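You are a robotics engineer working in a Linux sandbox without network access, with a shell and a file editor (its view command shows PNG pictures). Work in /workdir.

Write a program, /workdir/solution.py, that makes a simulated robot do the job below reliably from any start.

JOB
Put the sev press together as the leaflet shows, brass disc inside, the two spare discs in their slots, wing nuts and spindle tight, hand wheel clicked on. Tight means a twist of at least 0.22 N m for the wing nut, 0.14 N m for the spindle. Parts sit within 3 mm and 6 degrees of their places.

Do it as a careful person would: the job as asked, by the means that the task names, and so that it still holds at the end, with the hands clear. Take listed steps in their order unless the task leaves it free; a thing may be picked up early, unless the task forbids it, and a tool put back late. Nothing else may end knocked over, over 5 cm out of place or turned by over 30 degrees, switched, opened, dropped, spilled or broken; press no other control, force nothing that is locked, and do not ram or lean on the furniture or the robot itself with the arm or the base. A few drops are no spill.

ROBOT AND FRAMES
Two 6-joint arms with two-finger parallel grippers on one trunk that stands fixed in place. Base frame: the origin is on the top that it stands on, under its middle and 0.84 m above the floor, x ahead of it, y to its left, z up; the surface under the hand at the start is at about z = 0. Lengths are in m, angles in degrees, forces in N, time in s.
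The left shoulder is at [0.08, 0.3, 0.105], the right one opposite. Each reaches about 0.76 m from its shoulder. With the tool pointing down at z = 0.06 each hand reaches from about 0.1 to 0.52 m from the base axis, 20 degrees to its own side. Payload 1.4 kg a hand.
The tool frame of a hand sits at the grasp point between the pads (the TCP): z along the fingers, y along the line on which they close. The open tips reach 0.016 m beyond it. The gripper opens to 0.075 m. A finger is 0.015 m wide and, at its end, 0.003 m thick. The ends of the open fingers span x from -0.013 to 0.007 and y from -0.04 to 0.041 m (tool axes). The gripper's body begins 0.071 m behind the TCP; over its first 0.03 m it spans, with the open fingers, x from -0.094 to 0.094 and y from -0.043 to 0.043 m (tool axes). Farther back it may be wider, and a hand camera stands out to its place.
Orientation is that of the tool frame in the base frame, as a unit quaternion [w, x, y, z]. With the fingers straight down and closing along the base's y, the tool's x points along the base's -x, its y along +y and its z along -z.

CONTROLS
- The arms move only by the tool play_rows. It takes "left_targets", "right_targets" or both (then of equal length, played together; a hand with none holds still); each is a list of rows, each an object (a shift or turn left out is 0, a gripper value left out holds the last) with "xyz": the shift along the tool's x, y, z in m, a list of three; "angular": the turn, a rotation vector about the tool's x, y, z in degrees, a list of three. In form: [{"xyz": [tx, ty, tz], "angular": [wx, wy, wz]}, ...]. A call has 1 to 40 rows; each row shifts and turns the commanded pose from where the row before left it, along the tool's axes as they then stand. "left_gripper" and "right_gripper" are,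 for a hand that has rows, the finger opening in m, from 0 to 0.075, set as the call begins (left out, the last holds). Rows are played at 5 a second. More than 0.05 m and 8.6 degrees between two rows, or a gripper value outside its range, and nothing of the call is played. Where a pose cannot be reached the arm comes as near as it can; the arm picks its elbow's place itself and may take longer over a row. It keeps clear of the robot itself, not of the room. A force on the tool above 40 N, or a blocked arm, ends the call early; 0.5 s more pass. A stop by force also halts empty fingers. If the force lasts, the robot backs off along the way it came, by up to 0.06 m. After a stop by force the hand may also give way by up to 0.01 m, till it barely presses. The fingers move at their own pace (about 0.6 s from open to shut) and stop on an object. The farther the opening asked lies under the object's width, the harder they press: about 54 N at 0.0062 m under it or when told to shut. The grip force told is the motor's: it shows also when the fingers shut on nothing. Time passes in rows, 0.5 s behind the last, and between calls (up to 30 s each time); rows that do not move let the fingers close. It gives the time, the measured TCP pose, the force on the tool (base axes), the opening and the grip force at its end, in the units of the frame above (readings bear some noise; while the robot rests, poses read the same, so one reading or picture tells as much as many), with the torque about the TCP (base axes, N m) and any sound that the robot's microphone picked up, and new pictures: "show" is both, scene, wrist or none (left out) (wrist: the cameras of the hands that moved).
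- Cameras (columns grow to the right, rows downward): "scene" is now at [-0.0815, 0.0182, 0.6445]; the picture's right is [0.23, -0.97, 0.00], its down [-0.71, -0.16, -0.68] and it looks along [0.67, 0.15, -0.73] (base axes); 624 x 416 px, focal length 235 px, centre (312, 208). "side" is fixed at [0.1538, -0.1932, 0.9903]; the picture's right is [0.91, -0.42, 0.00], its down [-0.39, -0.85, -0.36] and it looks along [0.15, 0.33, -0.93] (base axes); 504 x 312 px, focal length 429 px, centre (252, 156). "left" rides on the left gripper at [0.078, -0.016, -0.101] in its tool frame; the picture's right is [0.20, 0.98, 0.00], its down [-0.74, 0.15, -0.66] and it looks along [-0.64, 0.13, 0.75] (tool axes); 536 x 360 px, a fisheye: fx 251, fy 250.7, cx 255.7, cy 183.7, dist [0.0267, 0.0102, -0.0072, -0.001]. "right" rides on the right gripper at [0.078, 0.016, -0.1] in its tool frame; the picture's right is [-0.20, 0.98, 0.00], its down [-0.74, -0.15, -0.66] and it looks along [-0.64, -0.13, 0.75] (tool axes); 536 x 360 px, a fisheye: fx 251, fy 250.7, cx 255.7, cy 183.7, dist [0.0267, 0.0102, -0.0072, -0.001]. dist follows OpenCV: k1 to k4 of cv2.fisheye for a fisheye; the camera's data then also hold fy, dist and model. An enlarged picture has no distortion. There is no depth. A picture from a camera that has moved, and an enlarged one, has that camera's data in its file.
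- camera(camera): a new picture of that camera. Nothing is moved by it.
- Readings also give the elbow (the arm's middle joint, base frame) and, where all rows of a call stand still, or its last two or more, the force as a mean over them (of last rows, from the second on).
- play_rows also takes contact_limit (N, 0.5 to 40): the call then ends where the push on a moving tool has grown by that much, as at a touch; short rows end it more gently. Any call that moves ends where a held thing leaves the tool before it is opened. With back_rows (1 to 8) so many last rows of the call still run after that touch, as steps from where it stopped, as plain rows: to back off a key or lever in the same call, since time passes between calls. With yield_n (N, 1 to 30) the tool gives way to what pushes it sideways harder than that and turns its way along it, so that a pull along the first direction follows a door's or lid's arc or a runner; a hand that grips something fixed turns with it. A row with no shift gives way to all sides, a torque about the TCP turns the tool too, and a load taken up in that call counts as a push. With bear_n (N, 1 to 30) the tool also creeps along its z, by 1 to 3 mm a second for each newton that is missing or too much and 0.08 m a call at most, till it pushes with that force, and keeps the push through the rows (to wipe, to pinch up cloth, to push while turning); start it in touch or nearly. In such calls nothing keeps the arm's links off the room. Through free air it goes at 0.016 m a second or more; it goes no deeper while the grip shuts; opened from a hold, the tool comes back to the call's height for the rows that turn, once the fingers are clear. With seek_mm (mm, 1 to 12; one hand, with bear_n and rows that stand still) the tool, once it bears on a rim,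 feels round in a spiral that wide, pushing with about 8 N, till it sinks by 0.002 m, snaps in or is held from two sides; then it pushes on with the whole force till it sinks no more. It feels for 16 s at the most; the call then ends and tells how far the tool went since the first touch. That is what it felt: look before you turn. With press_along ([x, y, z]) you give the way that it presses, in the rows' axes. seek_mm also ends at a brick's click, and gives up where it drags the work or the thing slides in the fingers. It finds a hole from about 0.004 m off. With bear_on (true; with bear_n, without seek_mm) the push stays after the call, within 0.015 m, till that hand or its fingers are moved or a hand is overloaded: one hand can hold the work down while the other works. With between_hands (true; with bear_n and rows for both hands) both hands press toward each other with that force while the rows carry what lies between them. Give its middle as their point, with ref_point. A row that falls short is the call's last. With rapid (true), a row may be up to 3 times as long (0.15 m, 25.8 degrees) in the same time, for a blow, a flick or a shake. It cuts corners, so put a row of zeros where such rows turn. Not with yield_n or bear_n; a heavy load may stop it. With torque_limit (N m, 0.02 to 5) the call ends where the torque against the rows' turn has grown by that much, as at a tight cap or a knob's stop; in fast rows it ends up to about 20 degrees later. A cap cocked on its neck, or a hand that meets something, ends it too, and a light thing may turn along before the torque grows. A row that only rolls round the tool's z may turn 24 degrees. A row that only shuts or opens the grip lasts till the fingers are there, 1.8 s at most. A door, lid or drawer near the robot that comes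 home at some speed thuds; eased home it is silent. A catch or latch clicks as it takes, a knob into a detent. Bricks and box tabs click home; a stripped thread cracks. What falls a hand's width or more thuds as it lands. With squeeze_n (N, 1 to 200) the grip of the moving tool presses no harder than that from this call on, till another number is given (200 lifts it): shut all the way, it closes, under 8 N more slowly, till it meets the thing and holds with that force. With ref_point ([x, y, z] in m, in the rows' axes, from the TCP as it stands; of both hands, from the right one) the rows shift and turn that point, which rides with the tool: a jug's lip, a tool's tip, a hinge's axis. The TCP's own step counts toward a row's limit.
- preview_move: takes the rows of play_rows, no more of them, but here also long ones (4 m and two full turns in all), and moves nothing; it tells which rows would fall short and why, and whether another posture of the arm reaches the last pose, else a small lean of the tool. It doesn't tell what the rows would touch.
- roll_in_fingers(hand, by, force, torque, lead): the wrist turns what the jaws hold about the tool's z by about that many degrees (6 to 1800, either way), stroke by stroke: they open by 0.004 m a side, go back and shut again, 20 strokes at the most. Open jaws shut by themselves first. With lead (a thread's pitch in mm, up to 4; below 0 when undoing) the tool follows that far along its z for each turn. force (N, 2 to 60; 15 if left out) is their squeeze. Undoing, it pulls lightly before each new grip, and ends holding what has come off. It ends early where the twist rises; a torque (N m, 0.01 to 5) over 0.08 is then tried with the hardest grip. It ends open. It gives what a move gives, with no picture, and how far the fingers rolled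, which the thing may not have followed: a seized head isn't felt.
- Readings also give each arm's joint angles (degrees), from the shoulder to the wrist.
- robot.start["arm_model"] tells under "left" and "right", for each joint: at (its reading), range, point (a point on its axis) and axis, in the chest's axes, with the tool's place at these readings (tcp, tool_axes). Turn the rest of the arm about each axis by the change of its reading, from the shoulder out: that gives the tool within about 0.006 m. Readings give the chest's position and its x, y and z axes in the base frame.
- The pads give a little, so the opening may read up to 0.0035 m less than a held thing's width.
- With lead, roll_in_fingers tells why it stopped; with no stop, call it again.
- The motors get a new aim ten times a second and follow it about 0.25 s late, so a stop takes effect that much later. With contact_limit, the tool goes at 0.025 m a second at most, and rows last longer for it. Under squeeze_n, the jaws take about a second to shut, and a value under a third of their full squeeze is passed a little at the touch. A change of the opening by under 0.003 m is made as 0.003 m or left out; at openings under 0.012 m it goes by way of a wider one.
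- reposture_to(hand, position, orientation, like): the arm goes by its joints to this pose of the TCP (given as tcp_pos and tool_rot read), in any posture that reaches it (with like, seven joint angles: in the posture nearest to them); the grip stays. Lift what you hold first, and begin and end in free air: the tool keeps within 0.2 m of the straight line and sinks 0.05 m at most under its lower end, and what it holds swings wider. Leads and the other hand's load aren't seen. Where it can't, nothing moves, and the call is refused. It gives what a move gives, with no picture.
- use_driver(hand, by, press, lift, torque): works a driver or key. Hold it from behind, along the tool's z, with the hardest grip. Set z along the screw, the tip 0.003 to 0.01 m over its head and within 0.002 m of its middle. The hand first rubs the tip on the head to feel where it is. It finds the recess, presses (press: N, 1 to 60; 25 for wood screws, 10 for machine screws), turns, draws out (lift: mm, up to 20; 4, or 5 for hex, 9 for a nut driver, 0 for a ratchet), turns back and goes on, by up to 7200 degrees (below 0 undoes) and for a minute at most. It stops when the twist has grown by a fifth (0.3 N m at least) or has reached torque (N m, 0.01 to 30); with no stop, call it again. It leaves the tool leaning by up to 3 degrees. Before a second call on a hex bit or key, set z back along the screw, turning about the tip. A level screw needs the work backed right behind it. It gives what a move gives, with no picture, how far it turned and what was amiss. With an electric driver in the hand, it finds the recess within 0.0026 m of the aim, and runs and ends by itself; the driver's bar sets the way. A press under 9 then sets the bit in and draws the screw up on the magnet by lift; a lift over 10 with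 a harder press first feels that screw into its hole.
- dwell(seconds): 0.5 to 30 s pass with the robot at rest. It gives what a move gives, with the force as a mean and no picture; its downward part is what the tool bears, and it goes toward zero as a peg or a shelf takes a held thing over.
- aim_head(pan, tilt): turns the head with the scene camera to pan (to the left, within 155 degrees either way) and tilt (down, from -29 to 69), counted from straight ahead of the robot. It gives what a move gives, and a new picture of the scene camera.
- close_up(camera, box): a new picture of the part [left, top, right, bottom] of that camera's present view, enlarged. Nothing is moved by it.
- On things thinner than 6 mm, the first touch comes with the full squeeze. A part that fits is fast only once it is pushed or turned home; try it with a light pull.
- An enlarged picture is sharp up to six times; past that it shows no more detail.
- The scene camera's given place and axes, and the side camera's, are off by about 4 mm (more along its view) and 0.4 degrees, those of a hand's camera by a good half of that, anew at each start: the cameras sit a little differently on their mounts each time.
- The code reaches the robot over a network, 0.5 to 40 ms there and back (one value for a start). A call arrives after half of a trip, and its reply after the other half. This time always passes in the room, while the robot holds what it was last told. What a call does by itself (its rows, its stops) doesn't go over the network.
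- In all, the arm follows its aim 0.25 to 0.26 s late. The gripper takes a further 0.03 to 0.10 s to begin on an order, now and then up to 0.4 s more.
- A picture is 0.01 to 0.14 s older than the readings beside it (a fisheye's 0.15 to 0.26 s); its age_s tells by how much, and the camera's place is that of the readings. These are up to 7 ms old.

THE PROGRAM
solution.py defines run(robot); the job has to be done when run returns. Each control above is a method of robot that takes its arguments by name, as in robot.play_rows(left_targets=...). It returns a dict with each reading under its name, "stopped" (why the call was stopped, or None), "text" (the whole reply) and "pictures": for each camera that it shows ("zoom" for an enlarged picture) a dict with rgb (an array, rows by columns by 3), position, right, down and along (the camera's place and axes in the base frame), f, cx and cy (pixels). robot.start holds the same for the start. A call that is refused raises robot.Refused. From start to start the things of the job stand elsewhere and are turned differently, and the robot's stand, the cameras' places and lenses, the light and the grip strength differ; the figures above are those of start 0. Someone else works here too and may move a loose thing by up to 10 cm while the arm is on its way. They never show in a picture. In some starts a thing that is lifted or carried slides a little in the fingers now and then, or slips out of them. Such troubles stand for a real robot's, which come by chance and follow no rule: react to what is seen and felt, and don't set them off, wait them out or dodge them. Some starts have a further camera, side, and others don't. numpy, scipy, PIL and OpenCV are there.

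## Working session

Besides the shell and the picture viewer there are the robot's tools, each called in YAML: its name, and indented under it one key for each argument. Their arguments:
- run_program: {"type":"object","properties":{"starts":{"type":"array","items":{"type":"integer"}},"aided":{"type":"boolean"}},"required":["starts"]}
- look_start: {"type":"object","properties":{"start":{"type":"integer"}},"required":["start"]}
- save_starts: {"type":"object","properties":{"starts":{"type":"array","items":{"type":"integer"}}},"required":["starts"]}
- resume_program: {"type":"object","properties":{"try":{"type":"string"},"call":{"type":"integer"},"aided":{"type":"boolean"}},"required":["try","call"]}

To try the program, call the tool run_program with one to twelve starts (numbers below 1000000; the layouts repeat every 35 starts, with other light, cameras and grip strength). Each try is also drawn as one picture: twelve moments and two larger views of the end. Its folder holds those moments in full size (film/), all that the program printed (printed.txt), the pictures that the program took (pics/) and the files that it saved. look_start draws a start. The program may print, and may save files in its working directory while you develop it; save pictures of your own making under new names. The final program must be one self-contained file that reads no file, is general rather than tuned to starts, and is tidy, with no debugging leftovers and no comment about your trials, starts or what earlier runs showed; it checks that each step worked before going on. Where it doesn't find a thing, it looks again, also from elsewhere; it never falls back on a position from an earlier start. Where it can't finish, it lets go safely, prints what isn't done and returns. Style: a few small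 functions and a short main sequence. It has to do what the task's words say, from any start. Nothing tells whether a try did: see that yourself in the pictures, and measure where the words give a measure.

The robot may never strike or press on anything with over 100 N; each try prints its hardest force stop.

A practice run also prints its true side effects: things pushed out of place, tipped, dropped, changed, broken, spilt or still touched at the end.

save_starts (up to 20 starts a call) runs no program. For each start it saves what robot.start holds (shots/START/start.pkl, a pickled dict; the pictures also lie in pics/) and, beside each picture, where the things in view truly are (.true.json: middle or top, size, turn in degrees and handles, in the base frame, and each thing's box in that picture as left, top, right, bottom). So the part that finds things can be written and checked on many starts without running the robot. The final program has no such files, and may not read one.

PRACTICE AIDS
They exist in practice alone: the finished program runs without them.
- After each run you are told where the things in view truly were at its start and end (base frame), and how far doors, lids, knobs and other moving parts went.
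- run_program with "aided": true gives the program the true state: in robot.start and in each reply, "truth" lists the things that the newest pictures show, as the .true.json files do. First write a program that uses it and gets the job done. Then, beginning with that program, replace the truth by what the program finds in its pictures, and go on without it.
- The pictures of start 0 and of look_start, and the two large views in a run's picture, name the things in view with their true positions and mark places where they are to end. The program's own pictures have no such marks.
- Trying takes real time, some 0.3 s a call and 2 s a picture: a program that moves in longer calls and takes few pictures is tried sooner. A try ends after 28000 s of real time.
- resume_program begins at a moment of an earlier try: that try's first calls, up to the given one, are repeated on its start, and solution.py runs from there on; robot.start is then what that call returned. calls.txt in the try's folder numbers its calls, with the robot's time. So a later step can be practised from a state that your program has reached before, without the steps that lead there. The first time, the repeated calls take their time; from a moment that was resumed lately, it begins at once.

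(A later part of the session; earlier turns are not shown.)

```bash
cd /workdir && cat core.py
```

```text
"""Puts the sev press together with the left arm, guided by its hand camera.

Lengths are in mm and angles in degrees. Every part has a model of its edges.
One Kalman filter fits these models to the pictures; it tracks the parts
together with the errors of the joint readings and of the camera's mount.
"""
from contextlib import suppress
from copy import deepcopy
from itertools import product

import cv2
import numpy as np
from numpy.linalg import inv, norm
from scipy.spatial import ConvexHull


class Trouble(Exception):
    """A step did not work."""


class Slip(Trouble):
    """The fingers have lost their part."""


# ---------------------------------------------------------------- geometry

def frame(xyz=(0, 0, 0), turn=(0, 0, 0)):
    pose = np.eye(4)
    pose[:3, :3] = cv2.Rodrigues(np.radians(np.array(turn, float)))[0]
    pose[:3, 3] = xyz
    return pose


def turn_of(pose):
    rot = pose[:3, :3]
    axis = np.array([rot[2, 1] - rot[1, 2], rot[0, 2] - rot[2, 0], rot[1, 0] - rot[0, 1]])
    return np.degrees(np.arctan2(norm(axis), np.trace(rot) - 1)) * axis / (norm(axis) + 1e-15)


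def yaw_of(pose):
    return np.degrees(np.arctan2(pose[1, 0], pose[0, 0]))


def spin(yaw):
    return frame(turn=(0, 0, yaw))


def raised(pose, height):
    return frame((0, 0, height)) @ pose


def apply(pose, points):
    return np.asarray(points) @ pose[:3, :3].T + pose[:3, 3]


def adjoint(pose):
    """Maps a small motion in a pose's own axes to a motion of the room."""
    rot = pose[:3, :3]
    return np.block([[rot, np.radians(np.cross(pose[:3, 3], rot.T).T)], [np.zeros((3, 3)), rot]])


def between(start, goal, step, angle=8.0):
    """Evenly spaced poses after start, up to goal."""
    shift, turn = goal[:3, 3] - start[:3, 3], turn_of(inv(start) @ goal)
    count = int(max(1, np.ceil(norm(shift) / step), np.ceil(norm(turn) / angle)))
    return [frame(shift * k / count) @ start @ frame(turn=turn * k / count) for k in range(1, count + 1)]


def circle(radius, x=0, y=0, corners=32):
    angles = np.arange(corners) * 2 * np.pi / corners
    return np.c_[x + radius * np.cos(angles), y + radius * np.sin(angles)]


def rect(x0, x1, y0, y1):
    return np.array([[x1, y1], [x0, y1], [x0, y0], [x1, y0]], float)


def at_height(outline, z):
    return np.c_[outline, np.full(len(outline), z)]


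def planes_of(points):
    return np.unique(ConvexHull(points).equations.round(6), axis=0)


class Solid:
    """A convex prism with holes. Edges: t top, b bottom, s sides, h rims of holes."""

    def __init__(self, outline, z0, z1, holes=(), top=None, pose=np.eye(4), edges='tbsh'):
        self.low = apply(pose, at_height(outline, z0))
        self.high = apply(pose, at_height(outline if top is None else top, z1))
        self.corners = np.r_[self.low, self.high]
        self.centre = self.corners.mean(0)
        self.radius = norm(self.corners - self.centre, axis=1).max()
        self.planes = planes_of(self.corners)
        taper = 1 if top is None else norm(outline) / norm(top)
        self.holes = [planes_of(apply(pose, np.r_[at_height(h * taper, z0 - 1), at_height(h, z1 + 1)])) for h in holes]
        rims = [apply(pose, at_height(h, z1)) for h in holes]
        self.loops = [self.high] * ('t' in edges) + [self.low] * ('b' in edges) + rims * ('h' in edges)
        self.sides = 's' in edges

    def segments(self, eye):
        found = [np.stack([loop, np.roll(loop, -1, 0)], 1) for loop in self.loops]
        normal = np.cross(np.roll(self.low, -1, 0) - self.low, self.high - self.low)
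        normal /= norm(normal, axis=1)[:, None]
        facing = ((eye - self.low) * normal).sum(1) > 0
        shown = (facing != np.roll(facing, 1)) | ((normal * np.roll(normal, 1, 0)).sum(1) < 0.5)
        return np.concatenate(found + [np.stack([self.low, self.high], 1)[shown & self.sides]])

    def hides(self, points, eye):
        length = norm(eye - points, axis=1)
        ray = (eye - points) / length[:, None]
        near = norm(np.cross(ray, self.centre - eye), axis=1) < self.radius

        def crossing(planes):
            slope = ray[near] @ planes[:, :3].T
            slope[np.abs(slope) < 1e-9] = 1e-9
            t = -(points[near] @ planes[:, :3].T + planes[:, 3]) / slope
            return np.where(slope < 0, t, 0).max(1).clip(0), np.minimum(np.where(slope > 0, t, 1e9).min(1), length[near])

        enter, leave = crossing(self.planes)
        depth = leave - enter
        for a, b in map(crossing, self.holes):
            depth = depth - (np.minimum(leave, b) - np.maximum(enter, a)).clip(0)
        near[near] = depth > 0.3
        return near


class Wire:
    """A line of edges that hides nothing."""

    def __init__(self, points):
        self.corners = np.array(points, float)

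    def segments(self, eye):
        return np.stack([self.corners[:-1], self.corners[1:]], 1)

    def hides(self, points, eye):
        return np.zeros(len(points), bool)


# ------------------------------------------------------- shapes of the kit

def tube(radius, z0, z1, bore=0, y=0, corners=32, **options):
    return Solid(circle(radius, 0, y, corners), z0, z1, [circle(bore, 0, y)] if bore else [], **options)


def lozenge(half_width, half_end):
    points = np.concatenate([circle(12, s * (half_width - 12), 0, 24) for s in (1, -1)]
                            + [circle(5, s * (half_end - 5), t * 71, 16) for s in (1, -1) for t in (1, -1)])
    return points[ConvexHull(points).vertices]


def gripper_shape(width):
    cuts = [(14.5, -5, 2.5), (-1, -18, 5), (-13, -29, 7.2), (-48, -58, 22), (-62, -75, 28)]
    solids = [Solid(rect(-94, 6, -43, 43), -92, -68, edges=''), Solid(circle(31, -44, 0, 12), -200, -92, edges='')]
    for side in (1, -1):
        layers = [rect(far, 7.3, *sorted([side * width / 2, side * (width / 2 + thick)])) for _, far, thick in cuts]
        solids += [Solid(layers[k + 1], cuts[k + 1][0], cuts[k][0], top=layers[k], edges='') for k in range(4)]
        solids.append(Solid(rect(-94, 22, *sorted([side * width / 2, side * (width / 2 + 28)])), -72, -62, edges=''))
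    return solids


def finger_outline(width):
    line = np.array([(-46.13, 1.93, -31.82), (-18.29, 0, -0.87), (-4.72, 0, 15.03), (6.95, -0.28, 14.19),
                     (6.99, 2.52, 14.1), (7.35, 7.11, -12.99), (7.1, 20.78, -45.02)])
    return [Wire((line + (0, width / 2, 0)) * (1, side, 1)) for side in (1, -1)]


POST_Y = 62
UPRIGHT = frame(turn=(90, 0, 0))
WING = np.array([(6, 1.1), (10.8, 2.6), (17.2, 11.3), (17.2, 16.1), (16.1, 19.8), (9.7, 19.8), (6, 10.8)])
SHAPES = {
    'mat': [Solid(rect(-165, 154.4, -109.8, 337.2), 0, 6.3, edges='t')],
    'base': [Solid(rect(-65.2, 49.2, -84.8, 84.8), 10.4, 20.1, edges='tb'), tube(33.75, 22, 24, 31.75, edges='tbh')]
    + [tube(5.47, 22, 154.1, y=y, edges='ts') for y in (POST_Y, -POST_Y)]
    + [tube(2.93, 154.1, 175.6, y=y, edges='ts') for y in (POST_Y, -POST_Y)]
    + [Solid(rect(-54.1, -43.9, y - 26.2, y + 26.2), 22, 34.8, [rect(-51.9, -46.1, y - 24.2, y + 24.2)])
       for y in (32, -32)],
    'bowl': [Solid(circle(30.1), 2.2, 26.3, [circle(35.2)], top=circle(36.05), edges='tbs'), tube(28.85, 0, 3.1, edges='t')],
    'disc': [tube(25.5, -1.5, 1.5, pose=raised(UPRIGHT, 25.5))],
    'spacer': [tube(9.88, 0.9, 50, 6.15)],
    'cradle': [Solid(lozenge(31.1, 14.2), 0.2, 5.6, [circle(20.1), circle(6.3, 0, POST_Y), circle(6.3, 0, -POST_Y)]),
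               tube(29.76, 5.6, 18.5, 26.4)],
    'brass disc': [tube(25.42, 0, 3)],
    'ring': [tube(25.5, 0.7, 3.9, 21.4)],
    'barrel': [tube(25.48, 0, 69, 22.2)],
    'piston': [tube(20.95, 1.2, 14.1), tube(7.02, 14.1, 53.9)],
    'bridge': [Solid(lozenge(27.85, 13.9), 0, 7.5, [circle(3.8, 0, POST_Y), circle(3.8, 0, -POST_Y)]),
               tube(12.65, 7.5, 17.5, 6.7)],
    'nut': [tube(7.28, 0, 10.8, 3.7)] + [Solid(WING, -1.6, 1.6, pose=spin(a) @ UPRIGHT) for a in (0, 180)],
    'spindle': [tube(6, 0, 29.3, edges=''), tube(13.84, 29.3, 47.3, corners=12), tube(4.9, 47.3, 59.5)],
    'wheel': [Solid(circle(1, corners=48) * (22.5 + 1.1 * np.cos(np.arange(48) * np.pi / 3))[:, None], 9.5, 21.2,
                    edges='ts'), tube(10, 0, 9.5, edges='')],
}


# ---------------------------------------------------------------- pictures

class Picture:
    def __init__(self, data):
        self.data, self.focal = data, data['f']
        rgb = data['rgb'].astype(np.float32)
        self.image = cv2.GaussianBlur(rgb * (100 / rgb.mean()), (0, 0), 0.7)
        self.size = np.array(rgb.shape[1::-1])
        u, _, vt = np.linalg.svd(np.array([data['right'], data['down'], data['along']]).T)
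        self.pose = frame(np.array(data['position']) * 1000)
        self.pose[:3, :3] = u @ vt

    def project(self, points):
        """Pixels of points that are given in the camera's axes."""
        data, flat, depth = self.data, points[..., :2], points[..., 2]
        if data.get('model') == 'fisheye':
            radius = norm(flat, axis=-1) + 1e-9
            angle = np.arctan2(radius, depth)
            scale = angle * np.polyval([*data['dist'][::-1], 1], angle ** 2) / radius
        else:
            scale = 1 / np.maximum(depth, 1)
        return flat * scale[..., None] * (self.focal, data.get('fy', self.focal)) + (data['cx'], data['cy'])

    def shows(self, points):
        pixels = self.project(points)
        inside = ((pixels > 4) & (pixels < self.size - 5)).all(-1)
        return inside & (points[..., 2] > 0.5 * norm(points, axis=-1))

    def normals(self, points, tangents):
        along = self.project(points + 0.1 * tangents) - self.project(points)
        return np.c_[-along[:, 1], along[:, 0]] / (norm(along, axis=1)[:, None] + 1e-12)

    def nearest_edges(self, pixels, normals, reach):
        """How far along each normal an edge lies, and how clear that edge is (0 to 1)."""
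        steps = np.arange(-int(2 * reach) - 3, int(2 * reach) + 4)
        line = pixels[:, None] + steps[:, None] * normals[:, None] - 0.5
        aside = normals[:, None, ::-1] * (-1.5, 1.5)
        profile = sum(cv2.remap(self.image, (line + k * aside).astype(np.float32), None, cv2.INTER_LINEAR,
                                borderMode=cv2.BORDER_REPLICATE) for k in (-1, 0, 1)) / 3
        slope = norm(profile[:, 2:] - profile[:, :-2], axis=2) / 2
        a, b, c, steps = slope[:, :-2], slope[:, 1:-1], slope[:, 2:], steps[2:-2]
        merit = np.where((b >= a) & (b > c), np.sqrt(b), 0) * np.exp(-0.5 * (steps / reach) ** 2)
        best = np.arange(len(pixels)), merit.argmax(1)
        a, b, c = a[best], b[best], c[best]
        offset = steps[best[1]] + np.clip(0.5 * (a - c) / np.minimum(a - 2 * b + c, -1e-6), -0.5, 0.5)
        return offset, np.clip((b - 2) / 8, 0, 1) * (merit[best] > 0)

    def agreement(self, placings, normals):
        """For each placing of a model's edge points: how well the picture's edges run with them."""
        if 'grain' not in vars(self):
            soft = cv2.GaussianBlur(self.image, (0, 0), 1.2)
            slope = (cv2.Sobel(soft, -1, 1, 0) + 1j * cv2.Sobel(soft, -1, 0, 1)) / 8
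            self.grain = np.pad((slope ** 2).sum(2) / ((np.abs(slope) ** 2).sum(2) + 10), 1)
        pixels = (self.project(placings) + 1).clip(0, self.size + 1).astype(int)
        return (self.grain[pixels[..., 1], pixels[..., 0]] * (normals @ (1, -1j)) ** 2).real.mean(-1)


def edge_points(picture, shape, pose, gap=4):
    """Points and tangents, in the shape's axes, of its edges as seen with it at pose in the camera's axes."""
    ends = np.concatenate([solid.segments(inv(pose)[:3, 3]) for solid in shape])
    run = ends[:, 1] - ends[:, 0]
    length = norm(run, axis=1)
    share = length * picture.focal / norm(apply(pose, ends.mean(1)), axis=1) / gap
    total = np.r_[0, np.cumsum(share)]
    marks = np.arange(0.5, total[-1])
    k = np.searchsorted(total, marks) - 1
    points = ends[k, 0] + ((marks - total[k]) / share[k])[:, None] * run[k]
    shown = picture.shows(apply(pose, points))
    return points[shown], (run[k] / length[k, None])[shown]


def unhidden(points, bodies):
    """Which points (camera's axes) none of the bodies hides."""
    free = np.ones(len(points), bool)
    for shape, pose in bodies:
        local, eye = apply(inv(pose), points), inv(pose)[:3, 3]
        for solid in shape:
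            free &= ~solid.hides(local, eye)
    return free


# --------------------------------------------------------------------- arm

JOINT_STIFFNESS = np.radians([80, 80, 80, 10, 10, 10]) * 1000


class Kinematics:
    def __init__(self, start):
        model, joints = start['arm_model']['left'], [0, 1, 3, 4, 5, 6]
        chest = np.array(start['chest position'])
        self.home, self.range = np.array(model['at'])[joints], np.array(model['range'])[joints]
        self.points = (np.array(model['point'])[joints] + chest) * 1000
        self.axes = np.array([axis / norm(axis) for axis in np.array(model['axis'])[joints]])
        u, _, vt = np.linalg.svd(np.array(model['tool_axes']).T)
        self.tool = frame((np.array(model['tcp']) + chest) * 1000)
        self.tool[:3, :3] = u @ vt

    def forward(self, angles):
        """The tool's pose, the room motion per degree of each joint, and the joints' places."""
        pose, points, axes = np.eye(4), [], []
        for point, axis, angle in zip(self.points, self.axes, angles - self.home):
            points.append(apply(pose, point))
            axes.append(pose[:3, :3] @ axis)
            joint = frame(turn=axis * angle)
            joint[:3, 3] = point - joint[:3, :3] @ point
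            pose = pose @ joint
        return pose @ self.tool, np.c_[np.radians(np.cross(points, axes)), axes].T, np.array(points)

    def motors(self, angles):
        """The middles of the elbow and of the two motors that stand out at the wrist."""
        _, motions, points = self.forward(angles)
        return np.array([points[2], points[3], points[4] + 40 * motions[3:, 4]])

    def pressing(self, angles, point, force):
        """The aim at which the soft arm, stopped at these angles, presses straight down on a point."""
        motions = self.forward(angles)[1]
        lever = np.degrees(motions[2]) + np.cross(motions[3:].T, point)[:, 2]
        return self.forward(angles - force * lever / JOINT_STIFFNESS)[0]

    def inverse(self, goal, angles=None):
        """Joint angles for a pose, or None."""
        angles = self.home if angles is None else angles
        for _ in range(40):
            pose, motions, _ = self.forward(angles)
            miss = inv(pose) @ goal
            miss = np.r_[miss[:3, 3], turn_of(miss)]
            if np.abs(miss).max() < 1e-3:
                return angles
            step = np.linalg.lstsq(inv(adjoint(pose)) @ motions, miss, rcond=1e-4)[0]
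            angles = angles + step * min(1, 20 / np.abs(step).max())
        return None


def read_pose(reply):
    w, *axis = reply['left_tool_rot']
    turn = np.degrees(2 * np.arctan2(norm(axis), w)) * np.array(axis) / norm(axis)
    return frame(np.array(reply['left_tcp_pos']) * 1000, turn)


# ------------------------------------------------------------------- scene

class Scene:
    """Poses of everything, each in the axes of its parent, with their joint uncertainty."""

    def __init__(self, kinematics, names):
        self.kinematics = kinematics
        self.slots = {name: slice(6 * k, 6 * k + 6) for k, name in enumerate(['joints', 'tool', 'camera', 'fingers', *names])}
        self.cov = 1e-4 * np.eye(6 * len(self.slots))
        self.shape, self.parent, self.local, self.wall = {}, {}, {}, None
        self.angles, self.offsets = kinematics.home, np.zeros(6)
        self.doubt('joints', (0.7, 1, 1.5, 2.5, 2.5, 2.5))
        self.put('tool', 'joints', np.eye(4), (0.3,) * 6)
        self.put('fingers', 'tool', np.eye(4), (0.01,) * 6)

    def doubt(self, name, sigma, axes=np.eye(4)):
        """Adds to the uncertainty of one entry, along axes that ride with it."""
        spread = adjoint(axes) * sigma
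        self.cov[self.slots[name], self.slots[name]] += spread @ spread.T

    def put(self, name, parent, local, sigma, axes=np.eye(4)):
        self.parent[name], self.local[name] = parent, local
        self.cov[self.slots[name]], self.cov[:, self.slots[name]] = 0, 0
        self.doubt(name, sigma, axes)

    def chain(self, name):
        """A pose in the room, and how it moves with each entry of the state."""
        if name in (None, 'joints'):
            pose, moves = np.eye(4), np.zeros((6, len(self.cov)))
            if name:
                pose, moves[:, :6], _ = self.kinematics.forward(self.angles + self.offsets)
            return pose, moves
        pose, moves = self.chain(self.parent[name])
        pose = pose @ self.local[name]
        moves[:, self.slots[name]] = adjoint(pose)
        return pose, moves

    def pose(self, name):
        return self.chain(name)[0]

    def shift(self, step):
        self.offsets = self.offsets + step[:6]
        for name in self.local:
            self.local[name] = self.local[name] @ frame(*step[self.slots[name]].reshape(2, 3))

    def visible_edges(self, picture, names, gap=4):
        """Per body: the points and tangents of the edges that should show."""
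        view = inv(self.pose('camera'))
        poses = {name: view @ self.pose(name) for name in self.shape}
        found = {name: edge_points(picture, self.shape[name], poses[name], gap) for name in names}
        points = np.concatenate([apply(poses[name], found[name][0]) for name in names])
        free = unhidden(points, [(self.shape[name], poses[name]) for name in self.shape])
        free = np.split(free, np.cumsum([len(found[name][0]) for name in names]))
        return {name: (found[name][0][ok], found[name][1][ok]) for name, ok in zip(names, free) if ok.sum() > 5}

    def measure(self, picture, edges, reach):
        """Per body: the misses of its edge points, their clarity, spread and dependence on the state."""
        camera, camera_moves = self.chain('camera')
        for name, (points, tangents) in edges.items():
            pose, moves = self.chain(name)
            relative = inv(camera) @ pose
            seen = apply(relative, points)
            pixels, normals = picture.project(seen), picture.normals(seen, tangents @ relative[:3, :3].T)
            miss, clear = picture.nearest_edges(pixels, normals, reach)
            slope = np.stack([((picture.project(seen + e) - pixels) * normals).sum(1) for e in np.eye(3) / 100], 1) * 100
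            rows = np.c_[slope, np.radians(np.cross(seen, slope))]
            spread = np.hypot(0.6, 0.15 * norm(slope, axis=1))
            yield name, miss, clear, spread, rows @ adjoint(inv(camera)) @ (moves - camera_moves)

    def update(self, pictures, names, reaches):
        """Fits the bodies' edges to pictures from one viewpoint, the enlarged ones in the last four rounds.

        Returns how well each body fits (0 to 1).
        """
        prior, total, edges = inv(self.cov), np.zeros(len(self.cov)), []
        for left, reach in enumerate(reaches, -len(reaches)):
            if left % 4 == 0 or not edges:
                edges = [self.visible_edges(picture, names) for picture in (pictures if left >= -4 else pictures[:1])]
            found = [(*body, reach * np.sqrt(picture.focal / 250)) for picture, seen in zip(pictures, edges)
                     for body in self.measure(picture, seen, reach * np.sqrt(picture.focal / 250))]
            if not found:
                return {}
            owner, width = (np.concatenate([[body[k]] * len(body[1]) for body in found]) for k in (0, 5))
            miss, clear, spread, rows = (np.concatenate([body[k] for body in found]) for k in (1, 2, 3, 4))
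            step = np.zeros(len(total))
            for narrow in (1, 0.6, 0.4, 0.4):
                weight = clear / (1 + ((miss - rows @ step) / (narrow * width)) ** 2) ** 2 / (6 * spread ** 2)
                information = (rows.T * weight) @ rows + prior
                step = np.linalg.solve(information, (rows.T * weight) @ miss - prior @ total)
            self.shift(step)
            total += step
        self.cov = inv(information)
        self.cov = (self.cov + self.cov.T) / 2
        fits = clear * np.exp(-0.5 * ((miss - rows @ step) / (1.3 * spread)) ** 2)
        return {str(name): fits[owner == name].mean() for name in set(owner)}

    def hunt(self, picture, name, axes):
        """Looks for a held part that has slid along x and z or swung about y of the axes of its grip."""
        pose = inv(self.pose('camera')) @ self.pose(name) @ axes
        shifts, swings = np.mgrid[-9:9:25j, :1, -9:9:25j].reshape(3, -1).T, np.linspace(-18, 18, 25)
        for points, tangents in self.visible_edges(picture, [name]).values():
            points = apply(inv(axes), points)
            normals = picture.normals(apply(pose, points), tangents @ (pose @ inv(axes))[:3, :3].T)
            scores = np.array([picture.agreement(apply(pose @ frame(turn=(0, swing, 0)), points)
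                                                 + (shifts @ pose[:3, :3].T)[:, None], normals) for swing in swings])
            scores -= 0.005 * (norm(shifts, axis=1) + np.abs(swings)[:, None] / 2)
            i, j = np.unravel_index(scores.argmax(), scores.shape)
            if scores[i, j] > max(scores[12, len(shifts) // 2] + 0.2, 0.4):
                moved = axes @ frame(shifts[j], (0, swings[i], 0)) @ inv(axes)
                self.put(name, 'tool', self.local[name] @ moved, (1.5, 0.3, 1.5, 1, 3, 1), axes)

    def aim_camera(self, picture, names, span):
        """Finds the camera's direction roughly, within span degrees."""
        camera, moves = self.chain('camera')
        edges = [(inv(camera) @ self.pose(name), *seen) for name, seen in self.visible_edges(picture, names, 8).items()]
        points = np.concatenate([apply(pose, points) for pose, points, _ in edges])
        normals = picture.normals(points, np.concatenate([tangents @ pose[:3, :3].T for pose, _, tangents in edges]))
        steps = np.arange(-span, span + 0.1, 0.7)
        turns = np.stack(np.meshgrid(steps, steps, steps[::2]), -1).reshape(-1, 3)
        scores = [picture.agreement(points - np.cross(np.radians(some)[:, None], points), normals)
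                  for some in np.array_split(turns, 20)]
        rows = camera[:3, :3].T @ moves[3:]
        gain = self.cov @ rows.T @ inv(rows @ self.cov @ rows.T + 0.5 * np.eye(3))
        self.shift(gain @ turns[np.concatenate(scores).argmax()])


def search(picture, camera, shape, centre, span, yaws=(0,), step=2.0):
    """Fits of an upright shape within span of a pose, as (score, pose): one for each tile, the best first."""
    count = np.ceil(span / step / 20 - 0.5)
    tiles, grid = np.arange(-count, count + 1) * 20 * step, np.mgrid[-10:11, -10:11, :1].reshape(3, -1).T * step
    best = {}
    for x, y, yaw in product(tiles, tiles, yaws):
        pose = frame((x, y, 0)) @ centre @ spin(yaw)
        seen = inv(camera) @ pose
        points, tangents = edge_points(picture, shape, seen, 3)
        free = np.flatnonzero(unhidden(apply(seen, points), [(shape, seen)]))
        if len(free) > 12:
            free = free[::1 + len(free) // 150]
            points = apply(seen, points[free])
            normals = picture.normals(points, tangents[free] @ seen[:3, :3].T)
            scores = picture.agreement(points + (grid @ camera[:3, :3])[:, None], normals)
            if scores.max() > best.get((x, y), (-1,))[0]:
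                best[x, y] = scores.max(), frame(grid[scores.argmax()]) @ pose
    return sorted(best.values(), key=lambda found: -found[0])
```

```bash
cd /workdir && cat hand.py
```

```text
from core import *

# ----------------------------------------------------------------- the kit

DOWN = np.diag([-1.0, 1, -1, 1])
CAMERA_BODY = [Solid(circle(19, 88, -18, 8), -131, -93), Solid(rect(-15, 88, -20, 6), -142, -112)]
MOTOR_ROOM = np.array([(0, 84, -45), (0, 50, -45), (0, 50, -45)])
MAT_TOP = 8
MAT = [Solid(rect(-166, 155, -111, 338), 0, MAT_TOP)]
FLOUR_BOWL = [Solid(rect(-200, 400, -500, -150), 0, 90)]
RAILS = [Solid(rect(37 - half, 37 + half, y + side - 4, y + side + 4), 0, 17)
         for y, half in ((235, 29), (305, 23)) for side in (-14, 14)]
LEAFLET = [Solid(rect(185 + height / 4, 600, -60, 400), 0, height + 40) for height in range(0, 200, 40)]

# Each part's shape and its holder on the mat, where it is looked for first.
HOLDERS = {
    'bowl': ('bowl', -120, 295, 8), 'star disc': ('disc', 42, 135, 8), 'ribbon disc': ('disc', 42, 175, 8),
    'first spacer': ('spacer', -35, 245, 8), 'second spacer': ('spacer', -35, 300, 8),
    'cradle': ('cradle', 115, 235, 16), 'brass disc': ('brass disc', 37, 305, 16), 'ring': ('ring', 37, 235, 16),
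    'barrel': ('barrel', -120, 195, 8), 'piston': ('piston', -127, 118, 8), 'bridge': ('bridge', 115, 5, 16),
    'first nut': ('nut', -127, -25, 8), 'second nut': ('nut', -127, -75, 8),
    'spindle': ('spindle', -35, 185, 9), 'wheel': ('wheel', -127, 42, 8)}
STANDING, MOVED = (0.5, 0.5, 0.1, 0.1, 0.1, 0.3), (2, 2, 0.1, 0.1, 0.1, 3)
PRESENT, SURE = 0.33, 0.5
REACHES = (5, 4, 3, 2.5, 2, 1.5, 1.5)


def floor_at(name, pose):
    """The height at which a thing stands at this place: in its holder, on the mat or beside it."""
    floor = MAT_TOP if (MAT[0].planes @ (*pose[:2, 3], 1, 1) < 0).all() else 0
    if name == 'base':
        return floor - MAT_TOP
    return HOLDERS[name][3] if norm(pose[:2, 3] - HOLDERS[name][1:3]) < 12 else floor


def tool_pose(point, yaw, lean, tilt=0):
    """The tool at a point, turned by yaw, with its fingers swung forward by lean and to the left by tilt."""
    return frame(point, (0, 0, yaw)) @ frame(turn=(tilt, 0, 0)) @ frame(turn=(0, -lean, 0)) @ DOWN


def cloud(shape):
    """Points all over the surface of a shape."""
    points = []
    for solid in shape:
        ticks = [np.linspace(a, b, 2 + int((b - a) / 5)) for a, b in zip(solid.corners.min(0), solid.corners.max(0))]
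        grid = np.stack(np.meshgrid(*ticks), -1).reshape(-1, 3)
        depth = (grid @ solid.planes[:, :3].T + solid.planes[:, 3]).max(1)
        points += [grid[(depth < 0.5) & (depth > -5)], solid.corners]
    return np.concatenate(points)


class Obstacles:
    """A map of heights with a margin round everything, against which poses of the hand are checked."""

    def __init__(self, scene, width, margin, without=()):
        self.kinematics, self.offsets = scene.kinematics, scene.offsets
        carried = [name for name in scene.shape if scene.parent[name] == 'tool' and name != 'fingers']
        self.points = np.concatenate([cloud(gripper_shape(width) + gripper_shape(max(width - 15, 0)) + CAMERA_BODY)]
                                     + [apply(scene.local[name], cloud(scene.shape[name])) for name in carried])
        things = [apply(scene.pose(name), solid.corners) for name in scene.shape
                  if name not in ('fingers', 'mat', *carried, *without) for solid in scene.shape[name]]
        self.heights = np.zeros((700, 700), np.float32)
        self.draw(things)
        disc = cv2.getStructuringElement(cv2.MORPH_ELLIPSE, (margin // 2 * 2 + 1,) * 2)
        self.heights = cv2.dilate(self.heights, disc) + margin * (self.heights > 0).astype(np.float32)
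        self.draw([apply(scene.pose('mat'), solid.corners) for solid in MAT + FLOUR_BOWL + RAILS + LEAFLET])
        self.heights[:, int((scene.wall - margin / 2) / 2) + 300:] = 900

    def draw(self, things):
        for corners in things:
            layer = np.zeros_like(self.heights)
            outline = cv2.convexHull(np.rint(corners[:, 1::-1] / 2 + (300, 200)).astype(np.int32))
            cv2.fillConvexPoly(layer, outline, float(corners[:, 2].max()))
            self.heights = np.maximum(self.heights, layer)

    def clear(self, points):
        cells = np.rint(points[:, :2] / 2 + (200, 300)).astype(int).clip(0, 699)
        return (points[:, 2] > self.heights[cells[:, 0], cells[:, 1]]).all()

    def clear_for(self, pose):
        return self.clear(apply(pose, self.points))

    def reached(self, poses):
        """Whether the arm reaches all the poses, with its joints clear."""
        angles = None
        for pose in poses:
            angles = self.kinematics.inverse(pose, angles)
            if angles is None:
                return False
            low, high = self.kinematics.range.T + self.offsets
            motors = self.kinematics.motors(angles)
            if ((angles < low).any() or (angles > high).any() or not self.clear(motors + MOTOR_ROOM)
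                    or norm(apply(pose, CAMERA_BODY[0].centre) - self.kinematics.points[1]) < 80):
                return False
        return True


def detour(pose, chance):
    """A random pose above and behind a pose, partly turned toward an easy posture of the arm."""
    point = pose[:3, 3] + (chance.uniform(-80, 10), chance.uniform(-40, 20), 0)
    point[2] = chance.uniform(point[2], max(point[2], 270))
    easy = tool_pose(point, np.degrees(np.arctan2(point[1] - 300, point[0] - 60)), 35)
    return frame(point - pose[:3, 3]) @ pose @ frame(turn=turn_of(inv(pose) @ easy) * min(1, chance.uniform(0, 1.3)))


def chained(stops, step):
    return [pose for a, b in zip(stops, stops[1:]) if apart(a, b) > 0.01 for pose in between(a, b, step)]


def apart(a, b):
    return norm((a - b)[:3, 3]) + 2 * norm(turn_of(inv(a) @ b))


def route(scene, width, goal):
    """A short, free way from the tool's pose to the goal, as a list of stops. Only its ends may be tight."""
    start, chance = scene.pose('tool'), np.random.default_rng(0)
    ways = [[start, raised(start, a), raised(goal, b), goal] for a in (0, 40, 80, 120) for b in (0, 40, 80, 120)]
    ways += [[start, detour(start, chance), detour(goal, chance), goal] for _ in range(300)]
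    ways.sort(key=lambda stops: sum(map(apart, stops, stops[1:])))
    for margin, end_margin in ((20, 5), (12, 3), (6, 0)):
        wide, tight = Obstacles(scene, width, margin), Obstacles(scene, width, end_margin)
        for stops in ways:
            poses = chained(stops, 12)
            ends = [min(apart(pose, start), apart(pose, goal)) for pose in poses]
            if (all((wide if end > 70 else tight).clear_for(pose) for pose, end in zip(poses, ends) if end > 15)
                    and wide.reached([pose for pose, end in zip(poses, ends) if end > 15])):
                return stops[1:]
    raise Trouble('no free way')


class Hand:
    """The left arm with its camera. Poses are true poses in the room, as the scene knows them."""

    def __init__(self, robot):
        self.robot, self.held, self.grip, self.lost, self.heard = robot, None, None, set(), ''
        self.scene = Scene(Kinematics(robot.start), ['mat', 'base', *HOLDERS])
        self.note(robot.start)
        mount = inv(self.reading) @ Picture(robot.start['pictures']['left']).pose
        self.scene.put('camera', 'tool', mount, (1.3, 1.3, 2.5, 0.25, 0.25, 0.25))

    def note(self, reply):
        """Takes in new readings; what was learnt about the old posture fades with the way moved."""
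        scene = self.scene
        self.reply, self.reading, self.width = reply, read_pose(reply), reply['left_grip_width'] * 1000
        self.aim, self.heard = self.reading, self.heard + str(reply.get('heard', ''))
        angles = scene.kinematics.inverse(self.reading, scene.angles)
        kept, slot = np.exp(-np.abs(angles - scene.angles).max() / 20), scene.slots['tool']
        scene.angles, scene.shape['fingers'] = angles, gripper_shape(self.width)
        scene.local['tool'] = frame(scene.local['tool'][:3, 3] * kept, turn_of(scene.local['tool']) * kept)
        scene.cov[slot] *= kept
        scene.cov[:, slot] *= kept
        scene.doubt('tool', np.array([0.5, 0.5, 0.5, 0.3, 0.3, 0.3]) * np.sqrt(1 - kept ** 2))

    @property
    def pose(self):
        return self.scene.pose('tool')

    def as_read(self, pose):
        """What the readings will tell when the tool truly is at this pose."""
        scene = self.scene
        angles = scene.kinematics.inverse(pose @ inv(scene.local['tool']), scene.angles)
        if angles is None:
            raise Trouble('out of reach')
        return scene.kinematics.forward(angles - scene.offsets)[0]

    def play(self, poses, width=None, rest=0, touching=False, wait=0, **options):
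        """One row to each pose, between rows of waiting and of rest. Returns why it stopped early, or None.

        The arm is soft: in touch, its aim stays beyond where it has got to.
        """
        read = [self.aim] + [self.as_read(pose) for pose in poses]
        read[1:] = [pose for a, b in zip(read, read[1:]) for pose in between(a, b, 48, 8.5)]
        steps = [inv(a) @ b for a, b in zip(read, read[1:])]
        rows = [{'xyz': list(step[:3, 3] / 1000), 'angular': list(turn_of(step))} for step in steps]
        rows = [{}] * wait + rows + [{}] * rest
        if width is not None:
            options['left_gripper'] = float(np.clip(width, 0, 75)) / 1000
        for first in range(0, len(rows), 40):
            self.note(self.robot.play_rows(left_targets=rows[first:first + 40], **options))
            self.check_hold()
            if self.reply['stopped'] or 'out of reach' in self.reply['text']:
                return self.reply['stopped'] or 'out of reach'
        if touching:
            self.aim = read[-1]

    def check_hold(self):
        if self.held and (self.width < 0.5 * self.grip.width or 'left the tool' in str(self.reply['stopped'])):
            self.lose(self.held)
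            raise Slip('it has slipped from the fingers')

    def lose(self, name):
        """A lost part counts as standing below where it was last, till it is found."""
        last = inv(self.scene.pose('mat')) @ self.scene.pose(name)
        self.scene.put(name, 'mat', frame((*last[:2, 3], floor_at(name, last)), (0, 0, yaw_of(last))), MOVED)
        self.held = None
        self.lost.add(name)

    def move(self, *stops, step=30, **options):
        return self.play(chained([self.pose @ inv(self.reading) @ self.aim, *stops], step), **options)

    def approach(self, goal, points, within=0.6, slack=1.0, tries=7):
        """Comes down on the goal in shrinking steps, steering the points (tool axes) to their places there."""
        middle = np.mean(points, 0)
        for _ in range(tries):
            miss = apply(goal, points) - apply(self.pose, points)
            step, turn = miss.mean(0), turn_of(inv(self.pose) @ goal)
            if norm(miss[:, :2], axis=1).max() < within and -slack < step[2] < 1 and norm(turn) < 1.2:
                return True
            step *= (0.9, 0.9, 0.6 * (step[2] < 0 or step[2] > 1))
            steer = 0.9 if norm(turn) > 0.6 or len(points) > 1 else 0
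            self.move(frame(step) @ self.pose @ frame(middle, steer * turn) @ frame(-middle))
        return False

    def travel(self, goal, width=None):
        stopped = self.move(*route(self.scene, max(self.width, width or 0), goal), width=width, rest=1)
        if stopped:
            raise Trouble(stopped)

    def pictures(self, *spots):
        """The hand camera's picture, and an enlarged one round each (point, radius)."""
        taken = [Picture(self.robot.camera(camera='left')['pictures']['left'])]
        for point, radius in spots:
            seen = apply(inv(self.scene.pose('camera')), point)
            half = np.clip(radius * taken[0].focal / norm(seen), 40, 150)
            centre = taken[0].project(seen).clip(half, taken[0].size - half)
            box = np.r_[centre - half, centre + half].astype(int).tolist()
            taken.append(Picture(self.robot.close_up(camera='left', box=box)['pictures']['zoom']))
        return taken

    def look(self, *spots, reaches=REACHES):
        """Takes pictures and brings the scene up to date. Returns how well each body fits."""
        scene, self.seen = self.scene, self.pictures(*spots)
        names = [name for name in scene.shape if name != 'fingers']
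        if self.held:
            scene.hunt(self.seen[0], self.held, self.grip.axes)
        moves = scene.chain('camera')[1][3:]
        unsure = np.sqrt(np.linalg.eigvalsh(moves @ scene.cov @ moves.T).max())
        if unsure > 0.8:
            scene.aim_camera(self.seen[0], names, min(3 * unsure, 8))
            reaches = (8, 6, *reaches)
        self.fits = scene.update(self.seen, names, reaches)
        return self.fits

    def choose(self, name, poses, sigma):
        """Of several guesses at a body's pose on its parent, keeps the one that fits the last pictures best."""
        def fits(scene, pose):
            scene.put(name, scene.parent[name], pose, sigma)
            return scene.update(self.seen, [name], REACHES)

        best = max(poses, key=lambda pose: fits(deepcopy(self.scene), pose).get(name, 0))
        self.fits.update(fits(self.scene, best))


def find_kit(hand):
    """Finds the mat and the base with the head camera, turning the head if they don't show."""
    scene, data = hand.scene, hand.robot.start['pictures']['scene']
    for pan in (15, 35, -5, None):
        picture = Picture(data)
        score, pose = search(picture, picture.pose, SHAPES['base'][:1] + SHAPES['mat'], frame((360, 120, 0)), 200,
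                             np.arange(-21, 22, 3), 4)[0]
        if score > 0.45:
            break
        if pan is None:
            raise Trouble('the press base is not in sight')
        data = hand.robot.aim_head(pan=pan, tilt=50)['pictures']['scene']
    scene.put('mat', None, pose, (10, 10, 0.5, 0.1, 0.1, 1.5))
    scene.put('base', 'mat', np.eye(4), STANDING)
    scene.shape.update(mat=SHAPES['mat'], base=SHAPES['base'])
    scene.wall = apply(pose, SHAPES['mat'][0].corners)[:, 1].max()
    for name, (kind, *place) in HOLDERS.items():
        scene.put(name, 'mat', frame(place), STANDING)
        scene.shape[name] = SHAPES[kind]


def gauge_camera(hand):
    """Learns how the camera sits on the hand from the outline of the open fingers."""
    scene = hand.scene
    shapes, scene.shape = scene.shape, {'fingers': finger_outline(hand.width)}
    scene.update(hand.pictures((apply(hand.pose, (0, 0, 5)), 60)), ['fingers'], (10, 8, 6, 4, 3, 2, 1.5, 1.5))
    scene.shape = shapes


def find_wall(hand):
    """The side wall runs along x beyond the mat. Where its foot doesn't show, it counts as touching the mat."""
    scene, picture = hand.scene, hand.seen[0]
    view, corners = inv(scene.pose('camera')), apply(scene.pose('mat'), SHAPES['mat'][0].corners)
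    along, across = np.arange(-60, 200, 2) + corners[:, 0].min(), np.arange(6, 90) + corners[:, 1].max()
    lines = apply(view, np.stack([*np.meshgrid(along, across), np.zeros((len(across), len(along)))], -1))
    scores = picture.agreement(lines, picture.normals(lines[30], np.tile(view[:3, 0], (len(along), 1))))
    scene.wall = across[scores.argmax()] - 2 if scores.max() > 0.4 else across[0]


VIEWS = [((-100, 140, 180), -20, 10), ((-70, 240, 165), 0, 3), ((-90, 10, 150), -65, 8)]


def view_from(hand, view, width=None):
    hand.travel(hand.scene.pose('mat') @ tool_pose(*view), width)
    return hand.look()


def survey(hand):
    """Looks over the kit from several sides, which also gauges the arm."""
    hand.look()
    view_from(hand, VIEWS[1])
    find_wall(hand)
    view_from(hand, VIEWS[0])
    view_from(hand, VIEWS[2])
```

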